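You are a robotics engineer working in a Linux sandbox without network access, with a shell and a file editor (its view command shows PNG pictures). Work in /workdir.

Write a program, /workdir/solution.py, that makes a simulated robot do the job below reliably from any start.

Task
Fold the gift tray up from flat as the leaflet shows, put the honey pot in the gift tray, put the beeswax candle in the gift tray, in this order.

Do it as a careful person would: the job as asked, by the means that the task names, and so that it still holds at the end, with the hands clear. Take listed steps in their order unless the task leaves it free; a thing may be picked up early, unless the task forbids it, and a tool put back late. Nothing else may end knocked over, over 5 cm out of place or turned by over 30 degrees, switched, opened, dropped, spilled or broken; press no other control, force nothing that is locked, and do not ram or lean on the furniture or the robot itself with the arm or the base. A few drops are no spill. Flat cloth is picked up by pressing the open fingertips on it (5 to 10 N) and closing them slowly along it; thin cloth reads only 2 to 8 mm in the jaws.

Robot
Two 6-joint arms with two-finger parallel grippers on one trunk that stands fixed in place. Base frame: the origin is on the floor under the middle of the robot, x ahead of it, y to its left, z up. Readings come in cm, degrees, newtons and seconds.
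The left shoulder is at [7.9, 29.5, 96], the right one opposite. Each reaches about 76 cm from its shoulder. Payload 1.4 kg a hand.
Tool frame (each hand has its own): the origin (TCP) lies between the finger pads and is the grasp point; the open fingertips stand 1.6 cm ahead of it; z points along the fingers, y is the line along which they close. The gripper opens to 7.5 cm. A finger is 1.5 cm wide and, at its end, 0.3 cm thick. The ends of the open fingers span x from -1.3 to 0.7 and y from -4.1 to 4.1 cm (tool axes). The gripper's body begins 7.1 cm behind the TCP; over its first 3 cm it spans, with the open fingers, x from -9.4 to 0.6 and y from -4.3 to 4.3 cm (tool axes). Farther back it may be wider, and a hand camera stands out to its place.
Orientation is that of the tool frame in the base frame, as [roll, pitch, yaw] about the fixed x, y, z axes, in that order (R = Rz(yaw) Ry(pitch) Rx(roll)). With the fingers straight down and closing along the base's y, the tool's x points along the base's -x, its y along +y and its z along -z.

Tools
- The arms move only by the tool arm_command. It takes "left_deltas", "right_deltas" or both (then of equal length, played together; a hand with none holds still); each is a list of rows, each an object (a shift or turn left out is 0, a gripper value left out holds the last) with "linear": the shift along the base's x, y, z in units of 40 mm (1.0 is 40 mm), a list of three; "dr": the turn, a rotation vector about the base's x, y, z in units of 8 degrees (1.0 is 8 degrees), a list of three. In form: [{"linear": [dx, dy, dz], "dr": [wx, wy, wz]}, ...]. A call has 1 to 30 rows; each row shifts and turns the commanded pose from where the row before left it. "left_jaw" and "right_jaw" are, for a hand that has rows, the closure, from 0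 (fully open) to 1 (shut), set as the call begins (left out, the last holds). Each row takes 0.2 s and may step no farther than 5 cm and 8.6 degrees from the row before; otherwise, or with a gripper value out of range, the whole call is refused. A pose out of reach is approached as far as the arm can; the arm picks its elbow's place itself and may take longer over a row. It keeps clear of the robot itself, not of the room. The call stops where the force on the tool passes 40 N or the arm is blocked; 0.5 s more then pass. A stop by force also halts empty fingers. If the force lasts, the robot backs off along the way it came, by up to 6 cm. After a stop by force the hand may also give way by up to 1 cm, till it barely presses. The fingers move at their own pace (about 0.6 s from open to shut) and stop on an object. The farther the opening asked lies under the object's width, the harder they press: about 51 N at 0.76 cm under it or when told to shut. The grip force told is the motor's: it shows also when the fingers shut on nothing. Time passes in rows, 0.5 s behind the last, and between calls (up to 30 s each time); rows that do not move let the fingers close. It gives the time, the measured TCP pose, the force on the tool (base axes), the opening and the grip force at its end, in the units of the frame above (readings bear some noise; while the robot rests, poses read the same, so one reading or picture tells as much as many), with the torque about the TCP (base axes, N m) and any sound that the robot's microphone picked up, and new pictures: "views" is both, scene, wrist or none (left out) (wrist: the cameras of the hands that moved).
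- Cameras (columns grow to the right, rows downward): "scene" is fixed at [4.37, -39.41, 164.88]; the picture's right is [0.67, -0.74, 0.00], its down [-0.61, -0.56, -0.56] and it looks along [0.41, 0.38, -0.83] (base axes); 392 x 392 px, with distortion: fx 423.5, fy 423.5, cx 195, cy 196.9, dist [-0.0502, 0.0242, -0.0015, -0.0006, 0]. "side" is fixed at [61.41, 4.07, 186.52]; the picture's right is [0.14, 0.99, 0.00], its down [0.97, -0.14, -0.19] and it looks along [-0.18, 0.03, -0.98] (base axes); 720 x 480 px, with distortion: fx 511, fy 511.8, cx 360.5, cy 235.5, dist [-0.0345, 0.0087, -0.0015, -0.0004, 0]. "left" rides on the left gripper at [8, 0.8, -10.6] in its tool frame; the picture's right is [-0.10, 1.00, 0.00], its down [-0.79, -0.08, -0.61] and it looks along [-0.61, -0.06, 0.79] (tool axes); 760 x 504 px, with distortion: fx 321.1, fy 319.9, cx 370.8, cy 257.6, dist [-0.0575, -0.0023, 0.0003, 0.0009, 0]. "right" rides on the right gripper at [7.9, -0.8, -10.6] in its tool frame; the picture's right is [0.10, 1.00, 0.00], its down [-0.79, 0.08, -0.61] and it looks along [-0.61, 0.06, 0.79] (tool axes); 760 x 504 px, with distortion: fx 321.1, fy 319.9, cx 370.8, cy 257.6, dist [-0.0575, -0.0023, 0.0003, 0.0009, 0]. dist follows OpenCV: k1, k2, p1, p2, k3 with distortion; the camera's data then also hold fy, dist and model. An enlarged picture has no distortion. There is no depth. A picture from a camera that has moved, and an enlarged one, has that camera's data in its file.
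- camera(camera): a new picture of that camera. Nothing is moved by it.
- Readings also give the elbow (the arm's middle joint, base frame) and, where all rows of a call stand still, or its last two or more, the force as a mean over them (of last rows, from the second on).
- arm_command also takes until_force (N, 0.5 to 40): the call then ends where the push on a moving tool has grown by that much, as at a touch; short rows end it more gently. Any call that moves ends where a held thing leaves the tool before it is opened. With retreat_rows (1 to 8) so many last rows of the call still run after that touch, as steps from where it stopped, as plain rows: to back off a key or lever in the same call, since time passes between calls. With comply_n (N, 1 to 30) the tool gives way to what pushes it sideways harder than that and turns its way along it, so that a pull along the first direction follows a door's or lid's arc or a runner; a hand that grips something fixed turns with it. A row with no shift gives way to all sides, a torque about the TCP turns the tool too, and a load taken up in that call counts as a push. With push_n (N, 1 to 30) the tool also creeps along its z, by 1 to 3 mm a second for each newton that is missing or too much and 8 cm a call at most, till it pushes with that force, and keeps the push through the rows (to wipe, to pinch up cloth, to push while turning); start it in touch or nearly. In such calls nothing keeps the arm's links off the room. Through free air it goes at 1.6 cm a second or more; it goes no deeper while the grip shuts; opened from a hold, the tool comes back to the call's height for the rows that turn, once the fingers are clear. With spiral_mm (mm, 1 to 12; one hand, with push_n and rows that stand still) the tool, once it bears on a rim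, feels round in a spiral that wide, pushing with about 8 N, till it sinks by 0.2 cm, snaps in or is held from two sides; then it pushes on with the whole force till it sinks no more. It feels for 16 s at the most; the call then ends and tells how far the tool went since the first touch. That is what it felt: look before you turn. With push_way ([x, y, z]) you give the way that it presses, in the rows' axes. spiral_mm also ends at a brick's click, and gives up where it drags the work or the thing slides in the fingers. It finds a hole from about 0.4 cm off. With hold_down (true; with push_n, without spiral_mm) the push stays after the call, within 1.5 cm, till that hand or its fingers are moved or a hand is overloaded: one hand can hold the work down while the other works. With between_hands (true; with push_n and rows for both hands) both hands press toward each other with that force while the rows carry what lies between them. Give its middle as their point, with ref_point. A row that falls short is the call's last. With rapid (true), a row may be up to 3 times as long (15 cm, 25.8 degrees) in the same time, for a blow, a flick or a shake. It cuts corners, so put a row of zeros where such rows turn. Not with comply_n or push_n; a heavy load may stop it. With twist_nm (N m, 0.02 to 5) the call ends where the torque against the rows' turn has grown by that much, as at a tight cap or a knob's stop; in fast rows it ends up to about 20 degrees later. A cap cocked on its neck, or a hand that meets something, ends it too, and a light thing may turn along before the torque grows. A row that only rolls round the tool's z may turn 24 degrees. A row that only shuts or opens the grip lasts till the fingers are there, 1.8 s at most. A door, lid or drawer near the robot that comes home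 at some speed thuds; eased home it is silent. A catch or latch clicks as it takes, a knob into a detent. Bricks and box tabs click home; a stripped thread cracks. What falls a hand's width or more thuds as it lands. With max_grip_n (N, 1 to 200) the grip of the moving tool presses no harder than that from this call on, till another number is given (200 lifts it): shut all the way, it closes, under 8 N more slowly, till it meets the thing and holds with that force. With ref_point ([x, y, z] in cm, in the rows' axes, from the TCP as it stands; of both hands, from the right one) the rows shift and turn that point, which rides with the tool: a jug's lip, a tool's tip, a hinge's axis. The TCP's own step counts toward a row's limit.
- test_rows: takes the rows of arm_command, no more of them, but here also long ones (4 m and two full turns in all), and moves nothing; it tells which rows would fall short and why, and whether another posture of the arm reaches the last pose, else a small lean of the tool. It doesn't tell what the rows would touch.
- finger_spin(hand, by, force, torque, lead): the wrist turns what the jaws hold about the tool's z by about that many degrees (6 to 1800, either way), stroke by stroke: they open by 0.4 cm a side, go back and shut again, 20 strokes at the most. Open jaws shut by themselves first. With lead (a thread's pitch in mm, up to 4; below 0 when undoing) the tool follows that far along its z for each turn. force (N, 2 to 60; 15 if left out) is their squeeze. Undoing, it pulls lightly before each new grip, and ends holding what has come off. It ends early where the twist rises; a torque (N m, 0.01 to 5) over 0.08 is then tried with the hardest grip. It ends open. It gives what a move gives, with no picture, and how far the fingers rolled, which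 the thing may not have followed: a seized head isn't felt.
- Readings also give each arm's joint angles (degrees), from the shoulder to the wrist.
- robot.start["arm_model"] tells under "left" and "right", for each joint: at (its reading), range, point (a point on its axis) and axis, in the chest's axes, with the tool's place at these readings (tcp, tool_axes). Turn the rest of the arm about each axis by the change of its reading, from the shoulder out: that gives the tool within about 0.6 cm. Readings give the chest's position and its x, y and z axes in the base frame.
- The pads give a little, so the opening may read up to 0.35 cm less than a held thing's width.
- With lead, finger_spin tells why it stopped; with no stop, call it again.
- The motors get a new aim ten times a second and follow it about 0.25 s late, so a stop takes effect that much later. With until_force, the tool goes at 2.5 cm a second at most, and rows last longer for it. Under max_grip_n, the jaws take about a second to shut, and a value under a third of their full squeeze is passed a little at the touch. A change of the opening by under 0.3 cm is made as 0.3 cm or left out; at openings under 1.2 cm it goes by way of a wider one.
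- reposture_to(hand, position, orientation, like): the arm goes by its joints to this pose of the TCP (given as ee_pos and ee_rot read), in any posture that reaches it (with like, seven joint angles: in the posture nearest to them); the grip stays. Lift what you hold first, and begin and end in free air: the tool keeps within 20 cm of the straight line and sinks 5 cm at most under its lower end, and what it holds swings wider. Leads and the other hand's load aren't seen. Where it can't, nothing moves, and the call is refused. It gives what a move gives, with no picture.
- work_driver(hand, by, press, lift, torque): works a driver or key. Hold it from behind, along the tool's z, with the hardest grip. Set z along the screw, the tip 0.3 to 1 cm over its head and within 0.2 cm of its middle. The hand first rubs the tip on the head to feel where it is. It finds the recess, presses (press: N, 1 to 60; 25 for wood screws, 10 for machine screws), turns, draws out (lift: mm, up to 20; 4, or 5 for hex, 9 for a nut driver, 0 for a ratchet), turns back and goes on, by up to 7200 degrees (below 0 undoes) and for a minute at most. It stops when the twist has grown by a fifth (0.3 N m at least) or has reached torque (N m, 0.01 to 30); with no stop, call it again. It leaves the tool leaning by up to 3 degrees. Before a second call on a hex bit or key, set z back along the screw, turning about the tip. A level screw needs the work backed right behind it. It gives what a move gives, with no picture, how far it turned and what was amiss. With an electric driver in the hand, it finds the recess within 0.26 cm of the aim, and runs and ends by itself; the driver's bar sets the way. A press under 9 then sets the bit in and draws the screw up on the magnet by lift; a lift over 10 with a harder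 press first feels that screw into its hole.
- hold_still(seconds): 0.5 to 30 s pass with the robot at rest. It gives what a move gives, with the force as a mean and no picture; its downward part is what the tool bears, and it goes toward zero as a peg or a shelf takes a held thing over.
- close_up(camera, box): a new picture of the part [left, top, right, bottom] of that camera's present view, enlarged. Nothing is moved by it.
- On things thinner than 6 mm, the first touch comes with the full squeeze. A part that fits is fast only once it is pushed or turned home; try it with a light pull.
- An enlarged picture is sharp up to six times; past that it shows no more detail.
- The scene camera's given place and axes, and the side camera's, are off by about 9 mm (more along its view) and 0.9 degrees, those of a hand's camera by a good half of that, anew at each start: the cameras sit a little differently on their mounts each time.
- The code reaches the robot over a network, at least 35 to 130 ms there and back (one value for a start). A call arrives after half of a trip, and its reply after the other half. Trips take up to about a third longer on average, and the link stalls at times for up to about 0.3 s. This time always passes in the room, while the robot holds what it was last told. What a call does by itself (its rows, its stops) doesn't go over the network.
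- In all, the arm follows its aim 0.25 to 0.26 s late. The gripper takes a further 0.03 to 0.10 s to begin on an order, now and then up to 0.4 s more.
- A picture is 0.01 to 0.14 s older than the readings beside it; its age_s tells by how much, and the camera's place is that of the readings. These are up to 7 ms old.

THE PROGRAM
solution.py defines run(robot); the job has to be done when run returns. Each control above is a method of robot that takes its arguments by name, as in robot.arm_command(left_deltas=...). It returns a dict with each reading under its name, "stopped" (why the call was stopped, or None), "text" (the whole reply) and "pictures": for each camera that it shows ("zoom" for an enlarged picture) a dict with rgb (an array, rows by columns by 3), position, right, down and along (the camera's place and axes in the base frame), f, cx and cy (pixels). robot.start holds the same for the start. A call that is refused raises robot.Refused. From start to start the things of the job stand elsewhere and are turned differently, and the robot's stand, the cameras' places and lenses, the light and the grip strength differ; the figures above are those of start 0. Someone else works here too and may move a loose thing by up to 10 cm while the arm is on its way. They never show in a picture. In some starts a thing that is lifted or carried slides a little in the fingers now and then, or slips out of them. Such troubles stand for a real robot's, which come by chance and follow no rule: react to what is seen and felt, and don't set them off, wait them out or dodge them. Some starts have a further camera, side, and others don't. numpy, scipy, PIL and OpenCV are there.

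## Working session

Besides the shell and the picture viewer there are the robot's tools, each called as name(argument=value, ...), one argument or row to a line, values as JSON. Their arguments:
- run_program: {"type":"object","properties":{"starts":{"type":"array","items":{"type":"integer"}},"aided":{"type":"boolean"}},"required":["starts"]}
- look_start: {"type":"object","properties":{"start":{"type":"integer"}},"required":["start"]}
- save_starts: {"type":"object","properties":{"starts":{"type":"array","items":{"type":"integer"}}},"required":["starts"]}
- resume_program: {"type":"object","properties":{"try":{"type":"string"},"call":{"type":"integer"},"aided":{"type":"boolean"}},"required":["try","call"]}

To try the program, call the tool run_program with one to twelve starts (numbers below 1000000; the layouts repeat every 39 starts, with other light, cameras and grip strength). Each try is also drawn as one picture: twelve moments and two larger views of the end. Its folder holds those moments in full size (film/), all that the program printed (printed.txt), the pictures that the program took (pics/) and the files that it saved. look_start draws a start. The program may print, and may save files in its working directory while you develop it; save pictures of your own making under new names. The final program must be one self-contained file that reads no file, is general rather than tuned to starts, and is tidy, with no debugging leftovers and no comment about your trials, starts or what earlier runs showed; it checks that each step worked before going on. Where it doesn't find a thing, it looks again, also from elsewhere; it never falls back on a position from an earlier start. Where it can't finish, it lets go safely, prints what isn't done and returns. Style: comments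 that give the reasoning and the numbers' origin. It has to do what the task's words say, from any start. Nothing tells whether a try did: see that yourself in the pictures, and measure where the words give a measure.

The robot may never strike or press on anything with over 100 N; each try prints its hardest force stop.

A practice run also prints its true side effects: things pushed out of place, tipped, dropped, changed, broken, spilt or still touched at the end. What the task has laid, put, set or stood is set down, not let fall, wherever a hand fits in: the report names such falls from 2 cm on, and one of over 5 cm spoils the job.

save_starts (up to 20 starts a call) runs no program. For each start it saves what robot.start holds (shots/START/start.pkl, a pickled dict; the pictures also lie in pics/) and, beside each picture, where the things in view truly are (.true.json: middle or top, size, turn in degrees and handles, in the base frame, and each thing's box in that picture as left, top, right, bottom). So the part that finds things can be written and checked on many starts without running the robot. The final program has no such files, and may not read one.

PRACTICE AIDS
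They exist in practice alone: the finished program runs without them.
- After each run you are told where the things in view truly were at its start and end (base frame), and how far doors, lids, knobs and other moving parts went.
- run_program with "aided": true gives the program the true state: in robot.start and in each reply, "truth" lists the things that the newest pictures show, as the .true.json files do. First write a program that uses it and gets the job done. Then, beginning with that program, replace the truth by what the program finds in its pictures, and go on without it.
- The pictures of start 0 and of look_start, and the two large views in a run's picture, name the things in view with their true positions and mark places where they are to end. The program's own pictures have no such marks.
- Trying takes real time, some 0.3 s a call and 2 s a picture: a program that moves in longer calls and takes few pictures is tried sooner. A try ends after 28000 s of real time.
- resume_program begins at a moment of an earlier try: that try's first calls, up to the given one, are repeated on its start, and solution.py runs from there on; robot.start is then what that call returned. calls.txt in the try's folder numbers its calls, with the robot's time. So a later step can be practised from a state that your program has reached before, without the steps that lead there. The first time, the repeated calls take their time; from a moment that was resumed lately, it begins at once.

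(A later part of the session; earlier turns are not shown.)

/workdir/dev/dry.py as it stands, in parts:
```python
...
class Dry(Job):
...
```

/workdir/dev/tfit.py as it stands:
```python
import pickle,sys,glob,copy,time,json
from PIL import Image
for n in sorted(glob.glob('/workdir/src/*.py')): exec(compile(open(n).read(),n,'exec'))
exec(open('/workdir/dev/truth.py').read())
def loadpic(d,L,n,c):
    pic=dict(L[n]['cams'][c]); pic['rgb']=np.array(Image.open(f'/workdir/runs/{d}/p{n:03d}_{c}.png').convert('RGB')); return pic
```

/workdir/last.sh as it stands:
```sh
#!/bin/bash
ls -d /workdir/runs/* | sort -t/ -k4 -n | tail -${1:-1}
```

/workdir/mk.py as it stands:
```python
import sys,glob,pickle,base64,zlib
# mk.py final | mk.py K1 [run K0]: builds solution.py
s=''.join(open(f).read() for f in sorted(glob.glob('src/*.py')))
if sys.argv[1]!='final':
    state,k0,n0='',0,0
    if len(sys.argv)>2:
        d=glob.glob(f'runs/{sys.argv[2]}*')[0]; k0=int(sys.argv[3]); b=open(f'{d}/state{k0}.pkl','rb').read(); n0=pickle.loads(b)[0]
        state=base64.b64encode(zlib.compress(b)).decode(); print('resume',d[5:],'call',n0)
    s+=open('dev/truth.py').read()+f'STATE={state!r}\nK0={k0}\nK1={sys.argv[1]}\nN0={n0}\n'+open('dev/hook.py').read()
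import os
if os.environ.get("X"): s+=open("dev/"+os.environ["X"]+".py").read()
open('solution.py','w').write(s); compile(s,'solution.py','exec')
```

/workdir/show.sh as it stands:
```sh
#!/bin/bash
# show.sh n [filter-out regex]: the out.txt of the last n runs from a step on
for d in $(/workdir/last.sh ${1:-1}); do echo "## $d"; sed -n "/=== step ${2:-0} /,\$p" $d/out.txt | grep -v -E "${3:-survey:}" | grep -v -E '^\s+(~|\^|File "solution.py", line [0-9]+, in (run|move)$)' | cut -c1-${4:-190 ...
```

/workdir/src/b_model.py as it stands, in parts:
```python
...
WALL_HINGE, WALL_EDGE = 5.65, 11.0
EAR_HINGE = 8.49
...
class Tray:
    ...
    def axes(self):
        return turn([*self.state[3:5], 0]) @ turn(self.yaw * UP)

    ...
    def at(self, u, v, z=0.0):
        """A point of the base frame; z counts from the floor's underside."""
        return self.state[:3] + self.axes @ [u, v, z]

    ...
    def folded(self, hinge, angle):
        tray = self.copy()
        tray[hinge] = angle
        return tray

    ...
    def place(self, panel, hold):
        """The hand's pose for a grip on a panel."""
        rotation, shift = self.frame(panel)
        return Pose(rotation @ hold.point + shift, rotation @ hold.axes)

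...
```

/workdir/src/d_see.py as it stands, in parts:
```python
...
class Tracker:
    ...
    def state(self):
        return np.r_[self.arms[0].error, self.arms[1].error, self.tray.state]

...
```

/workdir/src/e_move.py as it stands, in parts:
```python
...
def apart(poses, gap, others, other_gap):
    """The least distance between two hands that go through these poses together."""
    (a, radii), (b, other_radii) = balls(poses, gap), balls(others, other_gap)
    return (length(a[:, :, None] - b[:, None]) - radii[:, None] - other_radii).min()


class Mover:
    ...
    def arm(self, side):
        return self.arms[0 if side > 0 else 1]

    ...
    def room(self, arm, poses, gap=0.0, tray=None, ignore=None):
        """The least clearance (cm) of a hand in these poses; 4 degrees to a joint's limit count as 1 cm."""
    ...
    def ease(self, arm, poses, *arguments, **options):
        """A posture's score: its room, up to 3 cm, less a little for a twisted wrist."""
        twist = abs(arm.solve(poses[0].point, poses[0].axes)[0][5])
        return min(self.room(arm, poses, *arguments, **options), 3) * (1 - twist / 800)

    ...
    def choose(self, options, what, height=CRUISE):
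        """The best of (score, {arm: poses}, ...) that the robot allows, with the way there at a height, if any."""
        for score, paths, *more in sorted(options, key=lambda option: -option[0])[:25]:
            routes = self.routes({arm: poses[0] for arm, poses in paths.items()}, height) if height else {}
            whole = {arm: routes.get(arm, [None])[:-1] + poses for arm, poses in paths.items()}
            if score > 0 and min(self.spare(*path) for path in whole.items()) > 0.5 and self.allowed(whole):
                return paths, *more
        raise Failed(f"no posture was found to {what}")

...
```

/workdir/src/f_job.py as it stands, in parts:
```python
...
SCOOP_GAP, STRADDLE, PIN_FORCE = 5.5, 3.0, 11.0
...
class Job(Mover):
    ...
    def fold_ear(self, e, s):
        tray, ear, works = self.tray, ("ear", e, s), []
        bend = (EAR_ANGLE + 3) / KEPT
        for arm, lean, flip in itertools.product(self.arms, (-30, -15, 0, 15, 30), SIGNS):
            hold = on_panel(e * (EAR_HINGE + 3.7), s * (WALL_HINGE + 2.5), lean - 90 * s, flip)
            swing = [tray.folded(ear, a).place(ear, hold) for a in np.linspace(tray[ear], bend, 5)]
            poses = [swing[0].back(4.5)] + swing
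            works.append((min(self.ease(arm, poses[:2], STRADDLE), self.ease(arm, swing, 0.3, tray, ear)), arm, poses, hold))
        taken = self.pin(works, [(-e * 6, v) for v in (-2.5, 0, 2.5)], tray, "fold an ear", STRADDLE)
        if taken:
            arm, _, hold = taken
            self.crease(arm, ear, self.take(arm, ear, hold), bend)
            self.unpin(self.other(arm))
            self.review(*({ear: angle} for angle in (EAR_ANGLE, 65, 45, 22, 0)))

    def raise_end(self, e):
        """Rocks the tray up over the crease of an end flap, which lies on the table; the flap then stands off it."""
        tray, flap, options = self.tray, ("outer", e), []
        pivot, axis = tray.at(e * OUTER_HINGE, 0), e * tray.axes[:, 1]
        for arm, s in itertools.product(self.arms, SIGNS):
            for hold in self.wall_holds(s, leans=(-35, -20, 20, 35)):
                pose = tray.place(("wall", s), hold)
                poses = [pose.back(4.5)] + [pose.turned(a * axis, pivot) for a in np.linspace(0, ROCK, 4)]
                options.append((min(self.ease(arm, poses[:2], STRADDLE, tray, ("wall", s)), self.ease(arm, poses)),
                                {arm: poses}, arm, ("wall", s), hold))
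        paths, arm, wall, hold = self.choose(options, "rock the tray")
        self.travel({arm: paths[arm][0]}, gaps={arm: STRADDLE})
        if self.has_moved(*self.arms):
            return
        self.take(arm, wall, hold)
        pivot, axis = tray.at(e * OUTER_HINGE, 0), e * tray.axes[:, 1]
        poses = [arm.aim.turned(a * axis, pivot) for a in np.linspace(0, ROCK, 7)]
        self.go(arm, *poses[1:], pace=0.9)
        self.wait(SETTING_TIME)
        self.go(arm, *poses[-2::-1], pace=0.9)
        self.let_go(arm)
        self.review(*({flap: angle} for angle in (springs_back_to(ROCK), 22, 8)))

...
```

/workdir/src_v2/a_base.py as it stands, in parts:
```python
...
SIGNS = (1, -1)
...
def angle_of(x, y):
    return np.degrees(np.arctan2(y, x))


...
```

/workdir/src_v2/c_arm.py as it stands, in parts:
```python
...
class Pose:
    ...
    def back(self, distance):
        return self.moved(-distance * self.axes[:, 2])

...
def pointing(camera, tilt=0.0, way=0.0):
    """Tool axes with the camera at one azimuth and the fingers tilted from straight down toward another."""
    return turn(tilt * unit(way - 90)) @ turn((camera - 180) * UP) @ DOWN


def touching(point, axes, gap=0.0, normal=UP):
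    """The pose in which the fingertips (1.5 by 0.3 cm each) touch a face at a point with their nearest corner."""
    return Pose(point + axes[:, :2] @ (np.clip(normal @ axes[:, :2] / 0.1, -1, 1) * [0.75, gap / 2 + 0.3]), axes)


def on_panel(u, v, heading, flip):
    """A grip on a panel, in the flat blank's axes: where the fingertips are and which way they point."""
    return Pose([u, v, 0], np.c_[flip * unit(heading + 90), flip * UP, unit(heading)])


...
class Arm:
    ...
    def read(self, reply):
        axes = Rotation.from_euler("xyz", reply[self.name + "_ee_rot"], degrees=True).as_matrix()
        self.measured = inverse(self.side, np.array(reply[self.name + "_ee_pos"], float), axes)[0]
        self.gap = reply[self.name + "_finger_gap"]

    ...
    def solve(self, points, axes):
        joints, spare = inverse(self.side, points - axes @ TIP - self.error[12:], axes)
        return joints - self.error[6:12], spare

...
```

```bash
cd /workdir && cat > dev/w_ear.py <<'E'
exec(open('/workdir/dev/dry.py').read().split("if __name__")[0])
j=Dry(3,False); tray=j.tray; j.things={}
for X in (34,38):
  tray.state[[0,1,5]]=X,0,90; tray['wall',1]=tray['wall',-1]=87
  e=1; arm=j.arms[0]
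  for s in SIGNS:
    ear=('ear',e,s); print('X',X,'wall x',tray.at(0,5.65*s)[0])
    for flip in SIGNS:
      for lean in (-45,-30,-15,0,15,30,45):
        hold = on_panel(e * (EAR_HINGE + 3.7), s * (WALL_HINGE + 2.5), lean - 90 * s, flip)
        swing=[tray.folded(ear, a).place(ear, hold) for a in np.linspace(0,147,5)]
        j.room(arm,swing,0.3,tray,ear); r=np.array(j.rooms)
        J,sp=arm.solve(np.array([p.point for p in swing]),np.array([p.axes for p in swing]))
        pin=touching(tray.at(-6,0,0.3),pointing(180,28,90))
        print(flip,lean,'cam %.0f..%.0f'%tuple(angle_of(*p.axes[:2,0]) for p in swing[::4]),r,'j6 %.0f..%.0f'%(J[0,5],J[-1,5]),'apart %.1f'%apart(swing,3,[pin],0))
E
python3 dev/w_ear.py
```

```text
X 34 wall x 28.35
1 -45 cam 87..-55 [-14.44   5.25   6.95  15.85   1.17   2.93] j6 -62..176 apart -2.6
1 -30 cam 88..-56 [-13.82   9.13   7.07  17.45   4.71   1.95] j6 -56..174 apart -2.5
1 -15 cam 89..-56 [-13.16  12.5    7.08  19.94   7.33   1.54] j6 -50..171 apart 0.4
1 0 cam 90..-57 [-12.51  11.76   6.96  23.15   6.47   0.3 ] j6 -43..168 apart 4.5
1 15 cam 91..-58 [-11.91   9.59   4.27  26.86   4.47  -0.14] j6 -37..166 apart 8.6
1 30 cam 92..-59 [-11.51   6.61   1.46  30.61   1.55  -0.74] j6 -30..164 apart 5.7
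1 45 cam 93..-60 [-11.5    3.3   -2.85  30.48  -0.34  -0.86] j6 -22..164 apart 1.6
-1 -45 cam -93..125 [-6.85  3.76  7.18 12.76  1.24 -0.77] j6 97..-3 apart -5.4
-1 -30 cam -92..124 [ 0.84  7.02  7.04 16.1   3.36  2.95] j6 105..-5 apart -1.8
-1 -15 cam -91..124 [ 1.25  9.91  6.93 20.27  5.23  2.48] j6 113..-7 apart 1.3
-1 0 cam -90..123 [-1.05 11.76  6.96 23.77  6.63  1.85] j6 123..-9 apart 4.0
-1 15 cam -89..122 [-3.51 12.1   3.22 26.72  7.04  1.22] j6 132..-10 apart 7.4
-1 30 cam -88..121 [-6.1   8.61  0.94 29.94  3.75  0.02] j6 143..-11 apart 6.7
-1 45 cam -87..120 [-8.74  4.66 -0.25 30.8  -0.13 -0.14] j6 153..-12 apart 5.0
X 34 wall x 39.65
1 -45 cam -93..60 [-13.39   4.66  19.61  11.     0.58  -0.14] j6 138..-104 apart 1.7
1 -30 cam -92..59 [-12.5    8.61  19.06  12.19   3.64   0.02] j6 127..-94 apart 2.0
1 -15 cam -91..58 [-11.61  12.1   15.79  14.33   7.02   1.22] j6 119..-86 apart 4.4
1 0 cam -90..57 [-10.77  11.76  12.63  17.26   6.69   1.85] j6 111..-80 apart 3.0
1 15 cam -89..56 [-10.06   9.91  10.    18.18   5.2    2.48] j6 105..-73 apart 0.7
1 30 cam -88..56 [-9.63  7.02  6.77 18.29  3.21  2.95] j6 100..-66 apart -0.3
1 45 cam -87..55 [-9.69  3.76  1.95 18.43  0.9  -0.77] j6 94..-57 apart -1.6
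-1 -45 cam 87..-120 [-7.55  3.3  19.23  7.19 -0.13 -0.86] j6 -37..66 apart -2.6
-1 -30 cam 88..-121 [-4.5   6.61 19.36 10.12  1.61 -0.74] j6 -45..74 apart 2.1
-1 -15 cam 89..-122 [ 4.14  9.59 16.75 13.97  4.54 -0.14] j6 -51..81 apart 5.6
-1 0 cam 90..-123 [ 7.56 11.76 12.74 18.1   6.58  0.3 ] j6 -57..88 apart 4.6
-1 15 cam 91..-124 [ 5.83 12.5   8.95 18.06  7.32  1.54] j6 -62..95 apart 3.1
-1 30 cam 92..-124 [ 3.82  9.13  6.2  18.06  4.74  1.95] j6 -67..103 apart 3.0
-1 45 cam 93..-125 [ 1.27  5.25  4.6  18.11  1.19  2.93] j6 -71..113 apart 2.2
X 38 wall x 32.35
1 -45 cam 87..-55 [-13.75   5.25  10.92  11.85   1.17   2.93] j6 -66..173 apart -2.6
1 -30 cam 88..-56 [-12.91   9.13  10.99  13.45   4.71   1.95] j6 -60..170 apart -2.5
1 -15 cam 89..-56 [-12.06  12.5   10.99  15.94   7.33   1.54] j6 -55..167 apart 0.4
1 0 cam 90..-57 [-11.26  11.76  10.93  19.15   6.47   0.3 ] j6 -48..163 apart 4.5
1 15 cam 91..-58 [-10.59   9.59   8.18  22.86   4.47  -0.14] j6 -42..161 apart 8.6
1 30 cam 92..-59 [-10.22   6.61   4.37  26.61   1.55  -0.74] j6 -34..159 apart 5.7
1 45 cam 93..-60 [-10.35   3.3   -0.03  26.48  -0.34  -0.86] j6 -26..160 apart 1.6
-1 -45 cam -93..125 [-6.82  3.76 11.18  8.76  1.24 -0.77] j6 96..-6 apart -5.4
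-1 -30 cam -92..124 [-2.02  7.02 11.04 12.1   3.36  2.95] j6 103..-8 apart -1.8
-1 -15 cam -91..124 [ 2.08  9.91 10.93 16.27  5.23  2.48] j6 110..-11 apart 1.3
-1 0 cam -90..123 [ 0.02 11.76 10.68 19.77  6.63  1.85] j6 118..-13 apart 4.0
-1 15 cam -89..122 [-2.29 12.1   7.15 22.72  7.04  1.22] j6 127..-15 apart 7.4
-1 30 cam -88..121 [-4.85  8.61  4.94 25.94  3.75  0.02] j6 138..-16 apart 6.7
-1 45 cam -87..120 [-7.63  4.66  3.75 26.8  -0.13 -0.14] j6 149..-16 apart 5.0
X 38 wall x 43.65
1 -45 cam -93..60 [-13.78   4.66  23.6    7.     0.58  -0.14] j6 135..-106 apart 1.7
1 -30 cam -92..59 [-13.06   8.61  23.     8.19   3.64   0.02] j6 124..-97 apart 2.0
1 -15 cam -91..58 [-12.34  12.1   19.73  10.33   7.02   1.22] j6 116..-90 apart 4.4
1 0 cam -90..57 [-11.68  11.76  16.61  13.26   6.69   1.85] j6 109..-83 apart 3.0
1 15 cam -89..56 [-11.16   9.91  13.93  14.18   5.2    2.48] j6 104..-77 apart 0.7
1 30 cam -88..56 [-10.88   7.02  10.21  14.29   3.21   2.95] j6 99..-70 apart -0.3
1 45 cam -87..55 [-11.02   3.76   5.76  14.43   0.9   -0.77] j6 94..-62 apart -1.6
-1 -45 cam 87..-120 [-10.1    3.3   23.23   3.19  -0.13  -0.86] j6 -40..64 apart -2.6
-1 -30 cam 88..-121 [-5.17  6.61 23.36  6.12  1.61 -0.74] j6 -48..72 apart 2.1
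-1 -15 cam 89..-122 [ 1.37  9.59 20.54  9.97  4.54 -0.14] j6 -54..79 apart 5.6
-1 0 cam 90..-123 [ 8.22 11.76 16.55 14.1   6.58  0.3 ] j6 -60..85 apart 4.6
-1 15 cam 91..-124 [ 6.64 12.5  12.88 14.06  7.32  1.54] j6 -65..92 apart 3.1
-1 30 cam 92..-124 [ 4.83  9.13 10.2  14.06  4.74  1.95] j6 -69..99 apart 3.0
-1 45 cam 93..-125 [ 2.51  5.25  8.6  14.11  1.19  2.93] j6 -73..108 apart 2.2
```

```bash
cd /workdir && python3 - <<'E'
def sub(f,a,b):
    s=open(f).read(); assert s.count(a)==1,(f,a,s.count(a)); open(f,'w').write(s.replace(a,b))
f='src/f_job.py'
sub(f,'''np.linspace(tray[ear], bend, 5)]
            poses = [swing[0].back(4.5)] + swing
            works.append((min(self.ease(arm, poses[:2], STRADDLE), self.ease(arm, swing, 0.3, tray, ear)), arm, poses, hold))
        taken = self.pin(works, [(-e * 6, v) for v in (-2.5, 0, 2.5)], tray, "fold an ear", STRADDLE)
        if taken:
            arm, _, hold = taken
''','''np.linspace(tray[ear] + 12, bend, 5)]
            poses = [swing[0].back(4.5)] + swing
            works.append((min(self.ease(arm, poses[:2], 4.0), self.ease(arm, swing, 0.3, tray, ear)), arm, poses, hold))
        places = (6, 11.5) if tray["outer", -e] < 10 else (6,)
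        taken = self.pin(works, [(-e * u, v) for u in places for v in (-2, 2)], tray, "fold an ear", 4.0)
        if taken:
            arm, _, hold = taken
            # The wrist's roll is nearly used up, so the jaws do the first degrees as they shut.
            tray[ear] += 12
''')
E
python3 dev/dry.py 20 3; (python3 dev/dry.py 20 $(seq 0 2 38) > /tmp/a & python3 dev/dry.py 20 $(seq 1 2 37) > /tmp/b; wait; cat /tmp/a /tmp/b | sort -n | sed 's/slide [0-9.]*, //g; s/no posture was found to//' | cut -c1-200)
```

```text
    slide the blank 320 3.9 [] l [44.22 11.64 74.65] cam180 tilt28 way0 r [ 26.21 -11.64  74.48] cam-180 tilt14 way180
    slide the blank 144 3.3 [] l [36.56  8.26 74.65] cam176 tilt28 way-135 r [30.53 -8.82 74.48] cam-134 tilt14 way180
    seesaw the blank 192 4.3 [('wall', 1), 2.6] l [34.41  6.93 77.1 ] cam-178 tilt55 way-88 r [18.93 -2.87 73.58] cam-180 tilt15 way180
    tip the blank up 120 3.5 [] r [31.83 -6.85 77.1 ] cam-178 tilt55 way92 l [34.4   7.46 75.73] cam171 tilt48 way-109
    turn the tray 400 1.7 [('wall', 1)] l [42.17  7.16 80.3 ] cam96 tilt27 way-145
    push a wall over 1302 2.9 [] l [36.73  8.28 76.65] cam-86 tilt30 way-135 r [31.69  1.19 74.44] cam135 tilt28 way45
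    push a wall over 858 2.5 [] r [31.21  3.67 76.61] cam135 tilt30 way45 l [37.19 10.76 74.65] cam-176 tilt28 way-45
    fold an ear 813 2.0 [] r [37.82  0.65 76.75] cam123 tilt29 way-63 l [36.   17.24 74.44] cam180 tilt28 way-90
    fold an ear 451 1.8 [] r [30.18  0.65 76.75] cam-123 tilt14 way-112 l [32.19 17.31 74.44] cam-135 tilt28 way-45
    fold an ear 498 2.4 [] l [37.82 11.35 76.75] cam-123 tilt29 way63 r [36.   -5.24 74.44] cam180 tilt28 way90
    fold an ear 664 2.5 [] l [30.18 11.35 76.75] cam122 tilt3 way0 r [35.31 -5.26 74.65] cam-176 tilt28 way135
    rock the tray 96 2.8 [('wall', 1)] r [39.77 -0.05 85.76] cam-102 tilt85 way93
    rock the tray 96 2.9 [('wall', -1)] l [28.23 13.32 83.04] cam91 tilt45 way-86
    roll an end 307 1.2 [] r [34.  -2.2 76.5] cam180 tilt0 way0 l [31.5   9.74 74.44] cam180 tilt28 way-90
    roll an end 218 1.0 [] l [34.  14.2 76.5] cam-180 tilt0 way0 r [32.19  2.24 74.65] cam176 tilt28 way45
3 e22 ok | slide 3.9, slide 3.3, seesaw 4.3, tip 3.5, turn 1.7, push 2.9, push 2.5, fold 2.0, fold 1.8, fold 2.4, fold 2.5, rock 2.8, rock 2.9, roll 1.2, roll 1.0 | 390s cpu 5s
0 e29 ok | seesaw 4.3, tip 3.4, turn 1.2, push 3.1, push 2.7, fold 2.6, fold 1.9, fold 2.8, fold 2.1, rock 2.9, rock 2.0, roll 1.1, roll 1.0 | 389s cpu 5s
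1 e22 ok | seesaw 4.3, tip 3.5, turn 1.7, push 3.1, push 2.8, fold 2.2, fold 2.0, fold 2.8, fold 2.4, rock 2.8, rock 2.9, roll 1.2, roll 1.0 | 388s cpu 5s
2 e14 FAILED  turn the tray | seesaw 2.3, tip 2.3 | 94s cpu 1s
3 e22 ok | seesaw 4.3, tip 3.5, turn 1.7, push 2.9, push 2.5, fold 2.0, fold 1.8, fold 2.4, fold 2.5, rock 2.8, rock 2.9, roll 1.2, roll 1.0 | 390s cpu 5s
4 e23 ok | seesaw 4.3, tip 3.5, turn 1.7, push 2.9, push 2.5, fold 2.0, fold 1.8, fold 2.4, fold 2.5, rock 2.8, rock 2.9, roll 1.2, roll 1.0 | 391s cpu 5s
5 e19 ok | seesaw 4.3, tip 2.2, turn 0.6, push 2.9, push 2.5, fold 2.0, fold 1.8, fold 2.4, fold 2.5, rock 2.2, rock 2.9, roll 0.4, roll 0.9 | 392s cpu 5s
6 e32 ok | seesaw 4.2, tip 3.4, turn 0.9, push 3.1, push 2.7, fold 1.8, fold 2.0, fold 2.8, fold 2.4, rock 1.5, rock 2.9, roll 1.2, roll 1.0 | 392s cpu 6s
7 e23 ok | seesaw 4.3, tip 3.4, turn 1.0, push 2.9, push 2.5, fold 2.0, fold 1.8, fold 2.4, fold 2.5, rock 2.8, rock 2.9, roll 1.2, roll 1.0 | 392s cpu 5s
8 e28 ok | seesaw 4.3, tip 3.5, turn 3.2, push 3.1, push 2.7, fold 2.6, fold 2.0, fold 2.8, fold 2.5, rock 2.9, rock 2.9, roll 1.2, roll 1.0 | 375s cpu 5s
9 e24 ok | seesaw 4.3, tip 3.5, turn 1.7, push 3.1, push 2.8, fold 2.2, fold 2.0, fold 2.8, fold 2.4, rock 2.8, rock 2.9, roll 1.2, roll 1.0 | 389s cpu 5s
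10 e28 ok | seesaw 4.3, tip 3.5, turn 3.2, push 2.8, push 2.5, fold 2.0, fold 2.3, fold 2.5, fold 2.5, rock 2.9, rock 2.9, roll 1.2, roll 1.0 | 372s cpu 5s
11 e27 ok | seesaw 4.3, tip 3.5, turn 3.2, push 2.8, push 2.5, fold 2.0, fold 2.3, fold 2.5, fold 2.5, rock 2.9, rock 2.9, roll 1.2, roll 1.0 | 388s cpu 6s
12 e27 ok | seesaw 4.3, tip 3.5, turn 3.2, push 2.8, push 2.5, fold 2.0, fold 2.3, fold 2.5, fold 2.5, rock 2.9, rock 2.9, roll 1.1, roll 1.0 | 388s cpu 5s
13 e28 ok | seesaw 4.3, tip 3.4, turn 2.1, push 3.1, push 2.7, fold 2.6, fold 1.9, fold 2.8, fold 2.5, rock 2.9, rock 2.4, roll 1.1, roll 1.0 | 379s cpu 5s
14 e21 ok | seesaw 4.3, tip 2.6, turn 0.0, push 2.9, push 2.6, fold 2.0, fold 1.8, fold 2.3, fold 2.5, rock 1.2, rock 2.9, roll 1.1, roll 1.0 | 391s cpu 5s
15 e29 ok | seesaw 4.3, tip 3.5, turn 3.2, push 3.1, push 2.7, fold 2.6, fold 2.0, fold 2.8, fold 2.5, rock 2.9, rock 2.9, roll 1.2, roll 1.0 | 387s cpu 6s
16 e18 FAILED  turn the tray | seesaw 4.1, tip 3.2 | 93s cpu 1s
17 e28 ok | seesaw 4.3, tip 3.4, turn 2.8, push 3.1, push 2.7, fold 2.6, fold 2.0, fold 2.8, fold 2.5, rock 2.9, rock 2.5, roll 1.1, roll 1.0 | 389s cpu 5s
18 e33 ok | seesaw 4.2, tip 3.4, turn 0.8, push 2.8, push 2.5, fold 2.0, fold 2.3, fold 2.4, fold 2.5, rock 2.8, rock 2.8, roll 1.2, roll 1.0 | 394s cpu 5s
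19 e17 FAILED  turn the tray | seesaw 4.0, tip 3.5 | 90s cpu 1s
20 e22 ok | seesaw 4.3, tip 3.5, turn 1.7, push 3.1, push 2.8, fold 2.2, fold 2.0, fold 2.8, fold 2.4, rock 2.8, rock 2.9, roll 1.2, roll 1.0 | 400s cpu 6s
21 e23 ok | seesaw 4.3, tip 3.5, turn 1.7, push 2.9, push 2.5, fold 2.0, fold 1.8, fold 2.4, fold 2.5, rock 2.8, rock 2.9, roll 1.2, roll 1.0 | 391s cpu 5s
22 e24 ok | seesaw 4.3, tip 3.5, turn 1.7, push 3.1, push 2.8, fold 2.1, fold 2.0, fold 2.8, fold 2.4, rock 2.9, rock 2.9, roll 1.2, roll 1.0 | 390s cpu 5s
23 e16 FAILED  turn the tray | seesaw 3.8, tip 3.0 | 97s cpu 1s
24 e34 FAILED  turn the tray | seesaw 4.2, tip 3.4 | 97s cpu 1s
25 e17 FAILED  turn the tray | seesaw 4.0, tip 3.0 | 92s cpu 1s
26 e19 ok | seesaw 4.3, tip 3.5, turn 0.4, push 2.9, push 2.5, fold 2.0, fold 1.8, fold 2.4, fold 2.5, rock 2.6, rock 2.9, roll 1.0, roll 1.0 | 400s cpu 5s
27 e24 ok | seesaw 4.3, tip 3.5, turn 0.5, push 3.1, push 2.7, fold 2.6, fold 1.9, fold 2.8, fold 2.3, rock 2.9, rock 2.9, roll 1.1, roll 1.0 | 388s cpu 5s
28 e32 ok | seesaw 4.3, tip 3.4, turn 0.5, push 3.1, push 2.7, fold 1.9, fold 2.0, fold 2.8, fold 2.4, rock 1.6, rock 2.9, roll 1.2, roll 1.0 | 388s cpu 5s
29 e34 FAILED  turn the tray | seesaw 4.2, tip 3.4 | 97s cpu 1s
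30 e28 ok | seesaw 4.3, tip 3.5, turn 3.2, push 3.1, push 2.7, fold 2.6, fold 2.0, fold 2.8, fold 2.5, rock 2.9, rock 2.9, roll 1.2, roll 1.0 | 392s cpu 5s
31 e34 FAILED  turn the tray | seesaw 4.2, tip 3.5 | 95s cpu 1s
32 e24 ok | seesaw 4.3, tip 3.5, turn 1.7, push 3.1, push 2.8, fold 2.1, fold 2.0, fold 2.8, fold 2.4, rock 2.9, rock 2.9, roll 1.2, roll 1.0 | 392s cpu 5s
33 e25 ok | seesaw 4.3, tip 3.5, turn 1.8, push 2.9, push 2.5, fold 2.0, fold 1.8, fold 2.4, fold 2.5, rock 2.6, rock 2.9, roll 1.2, roll 1.0 | 392s cpu 5s
34 e33 ok | seesaw 4.2, tip 3.4, turn 0.8, push 3.1, push 2.7, fold 2.6, fold 2.0, fold 2.8, fold 2.4, rock 2.8, rock 2.8, roll 1.2, roll 1.0 | 398s cpu 5s
35 e28 ok | seesaw 4.3, tip 3.5, turn 3.2, push 2.7, push 2.5, fold 2.0, fold 2.3, fold 2.5, fold 2.5, rock 2.9, rock 2.9, roll 1.2, roll 1.0 | 388s cpu 5s
36 e22 ok | seesaw 4.3, tip 3.5, turn 1.7, push 2.9, push 2.6, fold 2.0, fold 1.8, fold 2.4, fold 2.5, rock 2.8, rock 2.9, roll 1.2, roll 1.0 | 401s cpu 5s
37 e28 ok | seesaw 4.3, tip 3.5, turn 3.2, push 3.1, push 2.7, fold 2.6, fold 2.0, fold 2.8, fold 2.4, rock 2.9, rock 2.9, roll 1.2, roll 1.0 | 386s cpu 5s
38 e28 ok | seesaw 4.3, tip 3.5, turn 3.2, push 3.1, push 2.7, fold 2.6, fold 2.0, fold 2.8, fold 2.5, rock 2.9, rock 2.9, roll 1.2, roll 1.0 | 376s cpu 5s
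```

```bash
cd /workdir && python3 - <<'E'
def sub(f,a,b):
    s=open(f).read(); assert s.count(a)==1,(f,a,s.count(a)); open(f,'w').write(s.replace(a,b))
f='src/f_job.py'
sub(f,'''                options.append((min(self.ease(arm, poses[:2], STRADDLE, tray, ("wall", s)), self.ease(arm, poses)),
                                {arm: poses}, arm, ("wall", s), hold))''','''                room = min(self.ease(arm, poses[:2], STRADDLE, tray, ("wall", s)), self.ease(arm, poses))
                options.append((room * -poses[-1].axes[2, 2], {arm: poses}, arm, ("wall", s), hold))''')
E
python3 mk.py 9 023_start3 2
```

```text
resume 023_start3 call 43
```

resume_program(
  try="023_start3",
  call=43,
  aided=true,
)

```text
start 3: the program ran to its end; ended at 116 s after 52 calls; force stops 0; side effects: none; picture: runs/028_start3/film.png
truly, at the start (base frame, cm): gift tray middle [39.7, -2.0, 74.1], turned 68.0 degrees; honey pot middle [46.1, 36.5, 77.2], turned -99.0 degrees; gift tray inside top [39.3, -1.9, 74.3], turned 68.0 degrees; beeswax candle middle [44.3, -27.4, 76.7], turned -88.0 degrees; gift tray right back ear middle [36.1, 11.2, 74.1], turned to -0.0 degrees (shut 90.0, open 0.0); gift tray back wall middle [32.0, 1.0, 74.1], turned to -0.0 degrees (shut 90.0, open 0.0); gift tray right outer wall middle [43.9, 8.7, 74.1], turned to 0.0 degrees (shut 90.0, open 0.0); gift tray right wall top middle [45.0, 11.4, 74.1], turned to -0.0 degrees (shut 90.0, open 0.0); gift tray right inner wall middle [46.1, 14.2, 74.1], turned to -0.0 degrees (shut 90.0, open 0.0); gift tray right front ear middle [51.3, 5.1, 74.1], turned to -0.0 degrees (shut 90.0, open 0.0); gift tray left back ear middle [28.0, -9.2, 74.1], turned to 0.0 degrees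 (shut 90.0, open 0.0); gift tray front wall middle [47.4, -5.1, 74.1], turned to -0.0 degrees (shut 90.0, open 0.0); gift tray left outer wall middle [35.4, -12.7, 74.1], turned to 0.0 degrees (shut 90.0, open 0.0); gift tray left wall top middle [34.3, -15.5, 74.1], turned to -0.0 degrees (shut 90.0, open 0.0); gift tray left front ear middle [43.2, -15.2, 74.1], turned to -0.0 degrees (shut 90.0, open 0.0); gift tray left inner wall middle [33.2, -18.2, 74.1], turned to -0.0 degrees (shut 90.0, open 0.0)
truly, at the end (base frame, cm): gift tray middle [31.6, -0.7, 74.1], turned 2.0 degrees; honey pot middle [46.1, 36.5, 77.2], turned -99.0 degrees; gift tray inside top [31.6, -0.3, 74.3], turned 2.0 degrees; beeswax candle middle [44.3, -27.4, 76.7], turned -88.0 degrees; gift tray front wall middle [31.9, -7.5, 76.6], turned to 64.2 degrees (shut 90.0, open 0.0); gift tray back wall middle [31.3, 6.2, 76.5], turned to 63.4 degrees (shut 90.0, open 0.0); gift tray left front ear middle [20.9, -7.9, 76.4], turned to 0.6 degrees (shut 90.0, open 0.0); gift tray right back ear middle [42.3, 6.5, 76.4], turned to 0.5 degrees (shut 90.0, open 0.0); gift tray left back ear middle [20.4, 5.6, 76.4], turned to 0.6 degrees (shut 90.0, open 0.0); gift tray right front ear middle [42.8, -6.9, 76.4], turned to 0.9 degrees (shut 90.0, open 0.0); gift tray left outer wall middle [20.1, -1.2, 74.1], turned to -0.2 degrees (shut 90.0, open 0.0); gift tray right outer wall middle [43.1, -0.2, 74.2], turned to 0.4 degrees (shut 90.0, open 0.0); gift tray left wall top middle [17.1, -1.3, 74.1], turned to 0.4 degrees (shut 90.0, open 0.0); gift tray right wall top middle [46.1, -0.1, 74.2], turned to -0.0 degrees (shut 90.0, open 0.0); gift tray left inner wall middle [14.2, -1.4,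 74.1], turned to -0.0 degrees (shut 90.0, open 0.0); gift tray right inner wall middle [49.0, 0.0, 74.2], turned to -0.0 degrees (shut 90.0, open 0.0)
truly, parts that move: gift tray right back ear turns from 90 (shut) to 0 (open) degrees: -0 at the start, -0 to 0.6 on the way, 0.5 at the end; gift tray back wall turns from 90 (shut) to 0 (open) degrees: -0 at the start, -0 to 112.4 on the way, 63.4 at the end; gift tray right outer wall turns from 90 (shut) to 0 (open) degrees: 0 at the start, 0 to 1.3 on the way, 0.4 at the end; gift tray right wall top turns from 90 (shut) to 0 (open) degrees: -0 at the start, -0 to -0 on the way, -0 at the end; gift tray right inner wall turns from 90 (shut) to 0 (open) degrees: -0 at the start, -0 to -0 on the way, -0 at the end; gift tray right front ear turns from 90 (shut) to 0 (open) degrees: -0 at the start, -0 to 1 on the way, 0.9 at the end; gift tray left back ear turns from 90 (shut) to 0 (open) degrees: 0 at the start, 0 to 0.7 on the way, 0.6 at the end; gift tray front wall turns from 90 (shut) to 0 (open) degrees: -0 at the start, -0 to 112.4 on the way, 64.2 at the end
FAILED in step 4 no posture was found to turn the tray
```

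```bash
cd /workdir && ./show.sh 1 2 'withdraw|review:|let_go' 170
```

```text
## /workdir/runs/028_start3
=== step 2 call 43 t42
>>> first_wall ()
   choose seesaw the blank 192 best 4.3 took 4.3 [('wall', 1), 2.6] l cam-176 tilt55 way-87 r cam-180 tilt15 way180
45 t46 first_wall:1175 l 35.4,11.7,6.1 off -0.2,0.2,-0.2 1° gap 5.5
45 t46 first_wall:1175 r 20.5,-3.1,3.5 off -0.4,-0.4,-0.1 1° gap 0.0
47 fit1 l ok 135/165 m3 (33.1,0.2,0.0) y3.7 | T (32.2,-0.4,0.1) y3.0 E1/1/0/0
47 fit2 r ok 83/99 m2 (33.1,0.2,0.0) y3.6
48 t48 first_wall:1178 l 35.4,11.7,3.1 off -0.1,0.2,-0.2 1° gap 5.5
48 t48 first_wall:1178 r 20.5,-3.1,0.5 off -0.3,-0.2,0.1 1° gap 0.0
49 t49 <lambda>:1181 r 20.5,-3.1,-0.5 off -0.3,-0.1,0.2 1° gap 0.0
51 fit3 r ok 33/35 m1 (32.8,0.1,2.4) l2,-15 y3.8 W1/0 | T (31.8,-0.4,2.4) l15,0 y3.0 E1/1/0/0 O0/0/0/-4/0/0
51 fit4 l ok 40/62 m2 (32.7,0.3,2.5) l0,-15 y3.7 W-1/-1 E1/0/2/0
52 t51 scoop:1137 l 35.2,7.3,3.1 off -0.2,0.1,-0.0 1° gap 5.5
53 t53 first_wall:1182 r 20.5,-3.1,1.5 off -0.2,-0.0,-0.2 1° gap 0.0
56 t58 stand_up:1149 l 35.2,7.3,3.1 off -0.2,0.0,-0.0 1° gap 0.22
57 fit5 r ok 135/169 m3 (33.1,-0.7,0.5) l4,0 y3.4 W32/0 E1/0/0/0 O0/0/1/0/0/0 | T (31.9,-1.3,0.7) l6,0 y3.0 W27/6 E1/1/0/1 O0/0/0/-1/0/0
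58 t62 swing:1093 l 35.2,3.7,3.0 off -0.1,-0.9,0.4 3° gap 0.22
60 t69 swing:1093 l 35.1,6.2,3.0 off -0.0,0.3,0.2 1° gap 0.2
65 fit6 l ok 115/131 m2 (33.3,-0.5,-0.0) y3.8 W68/1 E1/0/1/1 O1/0/0/0/0/0 | T (32.0,-0.9,0.1) y3.0 W64/1 E1/1/1/1 O1/0/0/0/0/0
65 fit7 r ok 171/192 m2 (33.3,-0.5,-0.0) y3.6 W62/1 E0/0/1/1 O0/1/1/0/0/0
65 fit8 l ok 128/199 m1 (33.3,-0.7,-0.0) y4.2 W45/1 E1/0/1/1 O1/0/1/1/0/0
65 fit9 r ok 172/193 m9 (33.2,-0.5,-0.0) y3.7 W61/0 E0/0/1/0 O0/1/1/1/0/0
65 fit10 l ok 128/196 m1 (33.3,-0.7,-0.0) y4.2 W22/0 E1/0/1/1 O0/1/1/1/0/0
65 fit11 r ok 164/196 m7 (33.2,-0.5,-0.0) y3.7 W28/0 E4/0/1/0 O0/1/1/1/0/0
65 fit12 l ok 128/195 m1 (33.3,-0.7,-0.0) y4.2 E1/0/1/1 O0/1/1/1/0/0
65 fit13 r ok 163/197 m16 (33.2,-0.6,-0.0) y3.7 W26/0 E4/0/1/1 O0/1/1/1/0/0
<<< (33.3,-0.5,-0.0) y3.6 W62/1 E0/0/1/1 O0/1/1/0/0/0 | T (32.0,-0.9,0.1) y3.0 W64/1 E1/1/1/1 O1/0/0/0/0/0
=== step 3 call 65 t74
>>> second_wall (-1,)
   choose tip the blank up 120 best 3.5 took 3.5 [] r cam-176 tilt55 way94 l cam172 tilt54 way-105
67 t78 second_wall:1206 r 31.0,-12.0,6.1 off -0.4,-0.1,-0.3 1° gap 5.48
67 t78 second_wall:1206 l 36.9,8.6,6.0 off -0.3,0.2,-0.1 1° gap 2.99
69 fit14 l ok 88/105 m5 (33.1,-0.5,-0.0) y3.5 W61/1 E0/0/1/1 O0/0/1/0/0/0
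69 fit15 r ok 176/230 m6 (33.2,-0.4,-0.0) y3.5 W62/1 E-1/1/1/1 O0/1/1/0/0/0
70 t80 second_wall:1210 r 30.9,-12.0,3.1 off -0.6,-0.1,-0.3 1° gap 5.48
71 t82 take:1189 l 35.8,6.5,2.2 off -0.2,-0.0,0.3 0° gap 2.99
72 t83 take:1190 l 35.8,6.5,2.2 off -0.0,-0.1,0.2 0° gap 0.2
73 t85 tip:1215 l 35.8,6.8,1.9 off 0.1,0.1,0.2 0° gap 0.2
74 t86 tip:1215 l 35.7,7.1,1.7 off -0.0,0.1,0.2 0° gap 0.2
76 fit16 l ok 59/83 m1 (32.9,-0.4,1.0) l-13,-1 y3.5 W52/1 E-1/1/2/2 O2/1/1/0/0/0 | T (31.7,-0.8,1.2) l11,0 y2.0 W54/1 E1/1/1/1
76 fit17 r BAD 77/158 m6 (32.9,-0.4,1.0) l-13,-1 y3.5 W52/1 E-1/1/2/2 O2/1/1/0/0/0
76 fit18 r BAD 77/158 m6 (32.9,-0.4,1.0) l-13,-1 y3.5 W52/1 E-1/1/2/2 O2/1/1/0/0/0
77 t88 scoop:1137 r 30.3,-7.1,3.1 off -0.4,-0.1,-0.1 1° gap 5.48
78 t90 second_wall:1221 l 35.8,6.5,2.2 off 0.0,-0.3,0.3 2° gap 0.2
81 t95 second_wall:1224 l 32.2,13.7,20.6 off 0.1,0.0,0.1 0° gap 2.99
82 t97 stand_up:1149 r 30.3,-7.1,3.1 off -0.4,0.1,0.2 1° gap 0.22
83 fit19 l ok 78/117 m5 (33.1,0.0,0.5) l-6,-2 y3.9 W62/29 E-1/1/1/1 | T (32.0,-0.3,1.1) l10,0 y1.0 W64/23 E1/1/1/1 O1/0/0/0/0/0
84 t102 swing:1093 r 29.8,-5.0,2.1 off -0.2,0.8,0.4 2° gap 0.22
86 t109 swing:1093 r 29.9,-6.7,2.2 off -0.4,-0.1,0.1 1° gap 0.2
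91 fit20 l ok 128/130 m2 (33.0,-0.4,-0.0) y3.9 W62/63 E-1/1/0/0 O1/0/1/1/0/0 | T (31.6,-0.7,0.0) y2.0 W63/64 E0/1/1/1
91 fit21 r ok 126/129 m3 (33.0,-0.3,-0.0) y3.3 W61/63 E-1/1/1/0 O0/1/1/1/0/0
91 fit22 l ok 128/130 m5 (33.0,-0.4,-0.0) y3.8 W62/61 E-1/1/1/0 O1/0/0/1/0/0
91 fit23 r ok 125/128 m3 (33.0,-0.3,-0.0) y3.3 W61/61 E-1/1/1/0 O0/0/1/1/0/0
91 fit24 l ok 122/136 m3 (33.0,-0.4,-0.0) y3.9 W62/29 E-1/1/5/1 O0/0/0/1/0/0
91 fit25 r ok 124/176 m3 (32.9,-0.3,-0.0) y3.4 W61/28 E-1/1/5/1 O0/1/1/1/0/0
91 fit26 l ok 121/141 m13 (33.0,-0.3,-0.0) y4.0 W62/26 E-1/1/5/1 O0/0/1/1/0/0
91 fit27 r ok 123/175 m3 (32.9,-0.3,-0.0) y3.4 W61/26 E-1/1/5/1 O0/1/1/1/0/0
<<< (33.0,-0.3,-0.0) y3.3 W61/63 E-1/1/1/0 O0/1/1/1/0/0 | T (31.6,-0.7,0.0) y2.0 W63/64 E0/1/1/1
=== step 4 call 91 t114
>>> turn_across ()
   test right ha (row 5: the arm would meet the robot's body; short by 2.5 cm and 1.0 degrees; another post
   test right ha (row 5: the arm would meet the robot's body; short by 2.5 cm and 1.0 degrees; another post
   test right ha (row 5: the arm would meet the robot's body; short by 2.5 cm and 1.0 degrees; another post
   test right ha (row 5: the arm would meet the robot's body; short by 2.5 cm and 1.0 degrees; another post
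Traceback (most recent call last):
  File "solution.py", line 1239, in turn_across
    paths, arm, wall, hold, stages = self.choose(options, "turn the tray")
  File "solution.py", line 1466, in choose
    options=list(options); r=choose0(self,options,what,*a,**k); sc=[o[0] for o in options if o[1] is r[0]]
  File "solution.py", line 909, in choose
    raise Failed(f"no posture was found to {what}")
<run_path>.Failed: no posture was found to turn the tray
```

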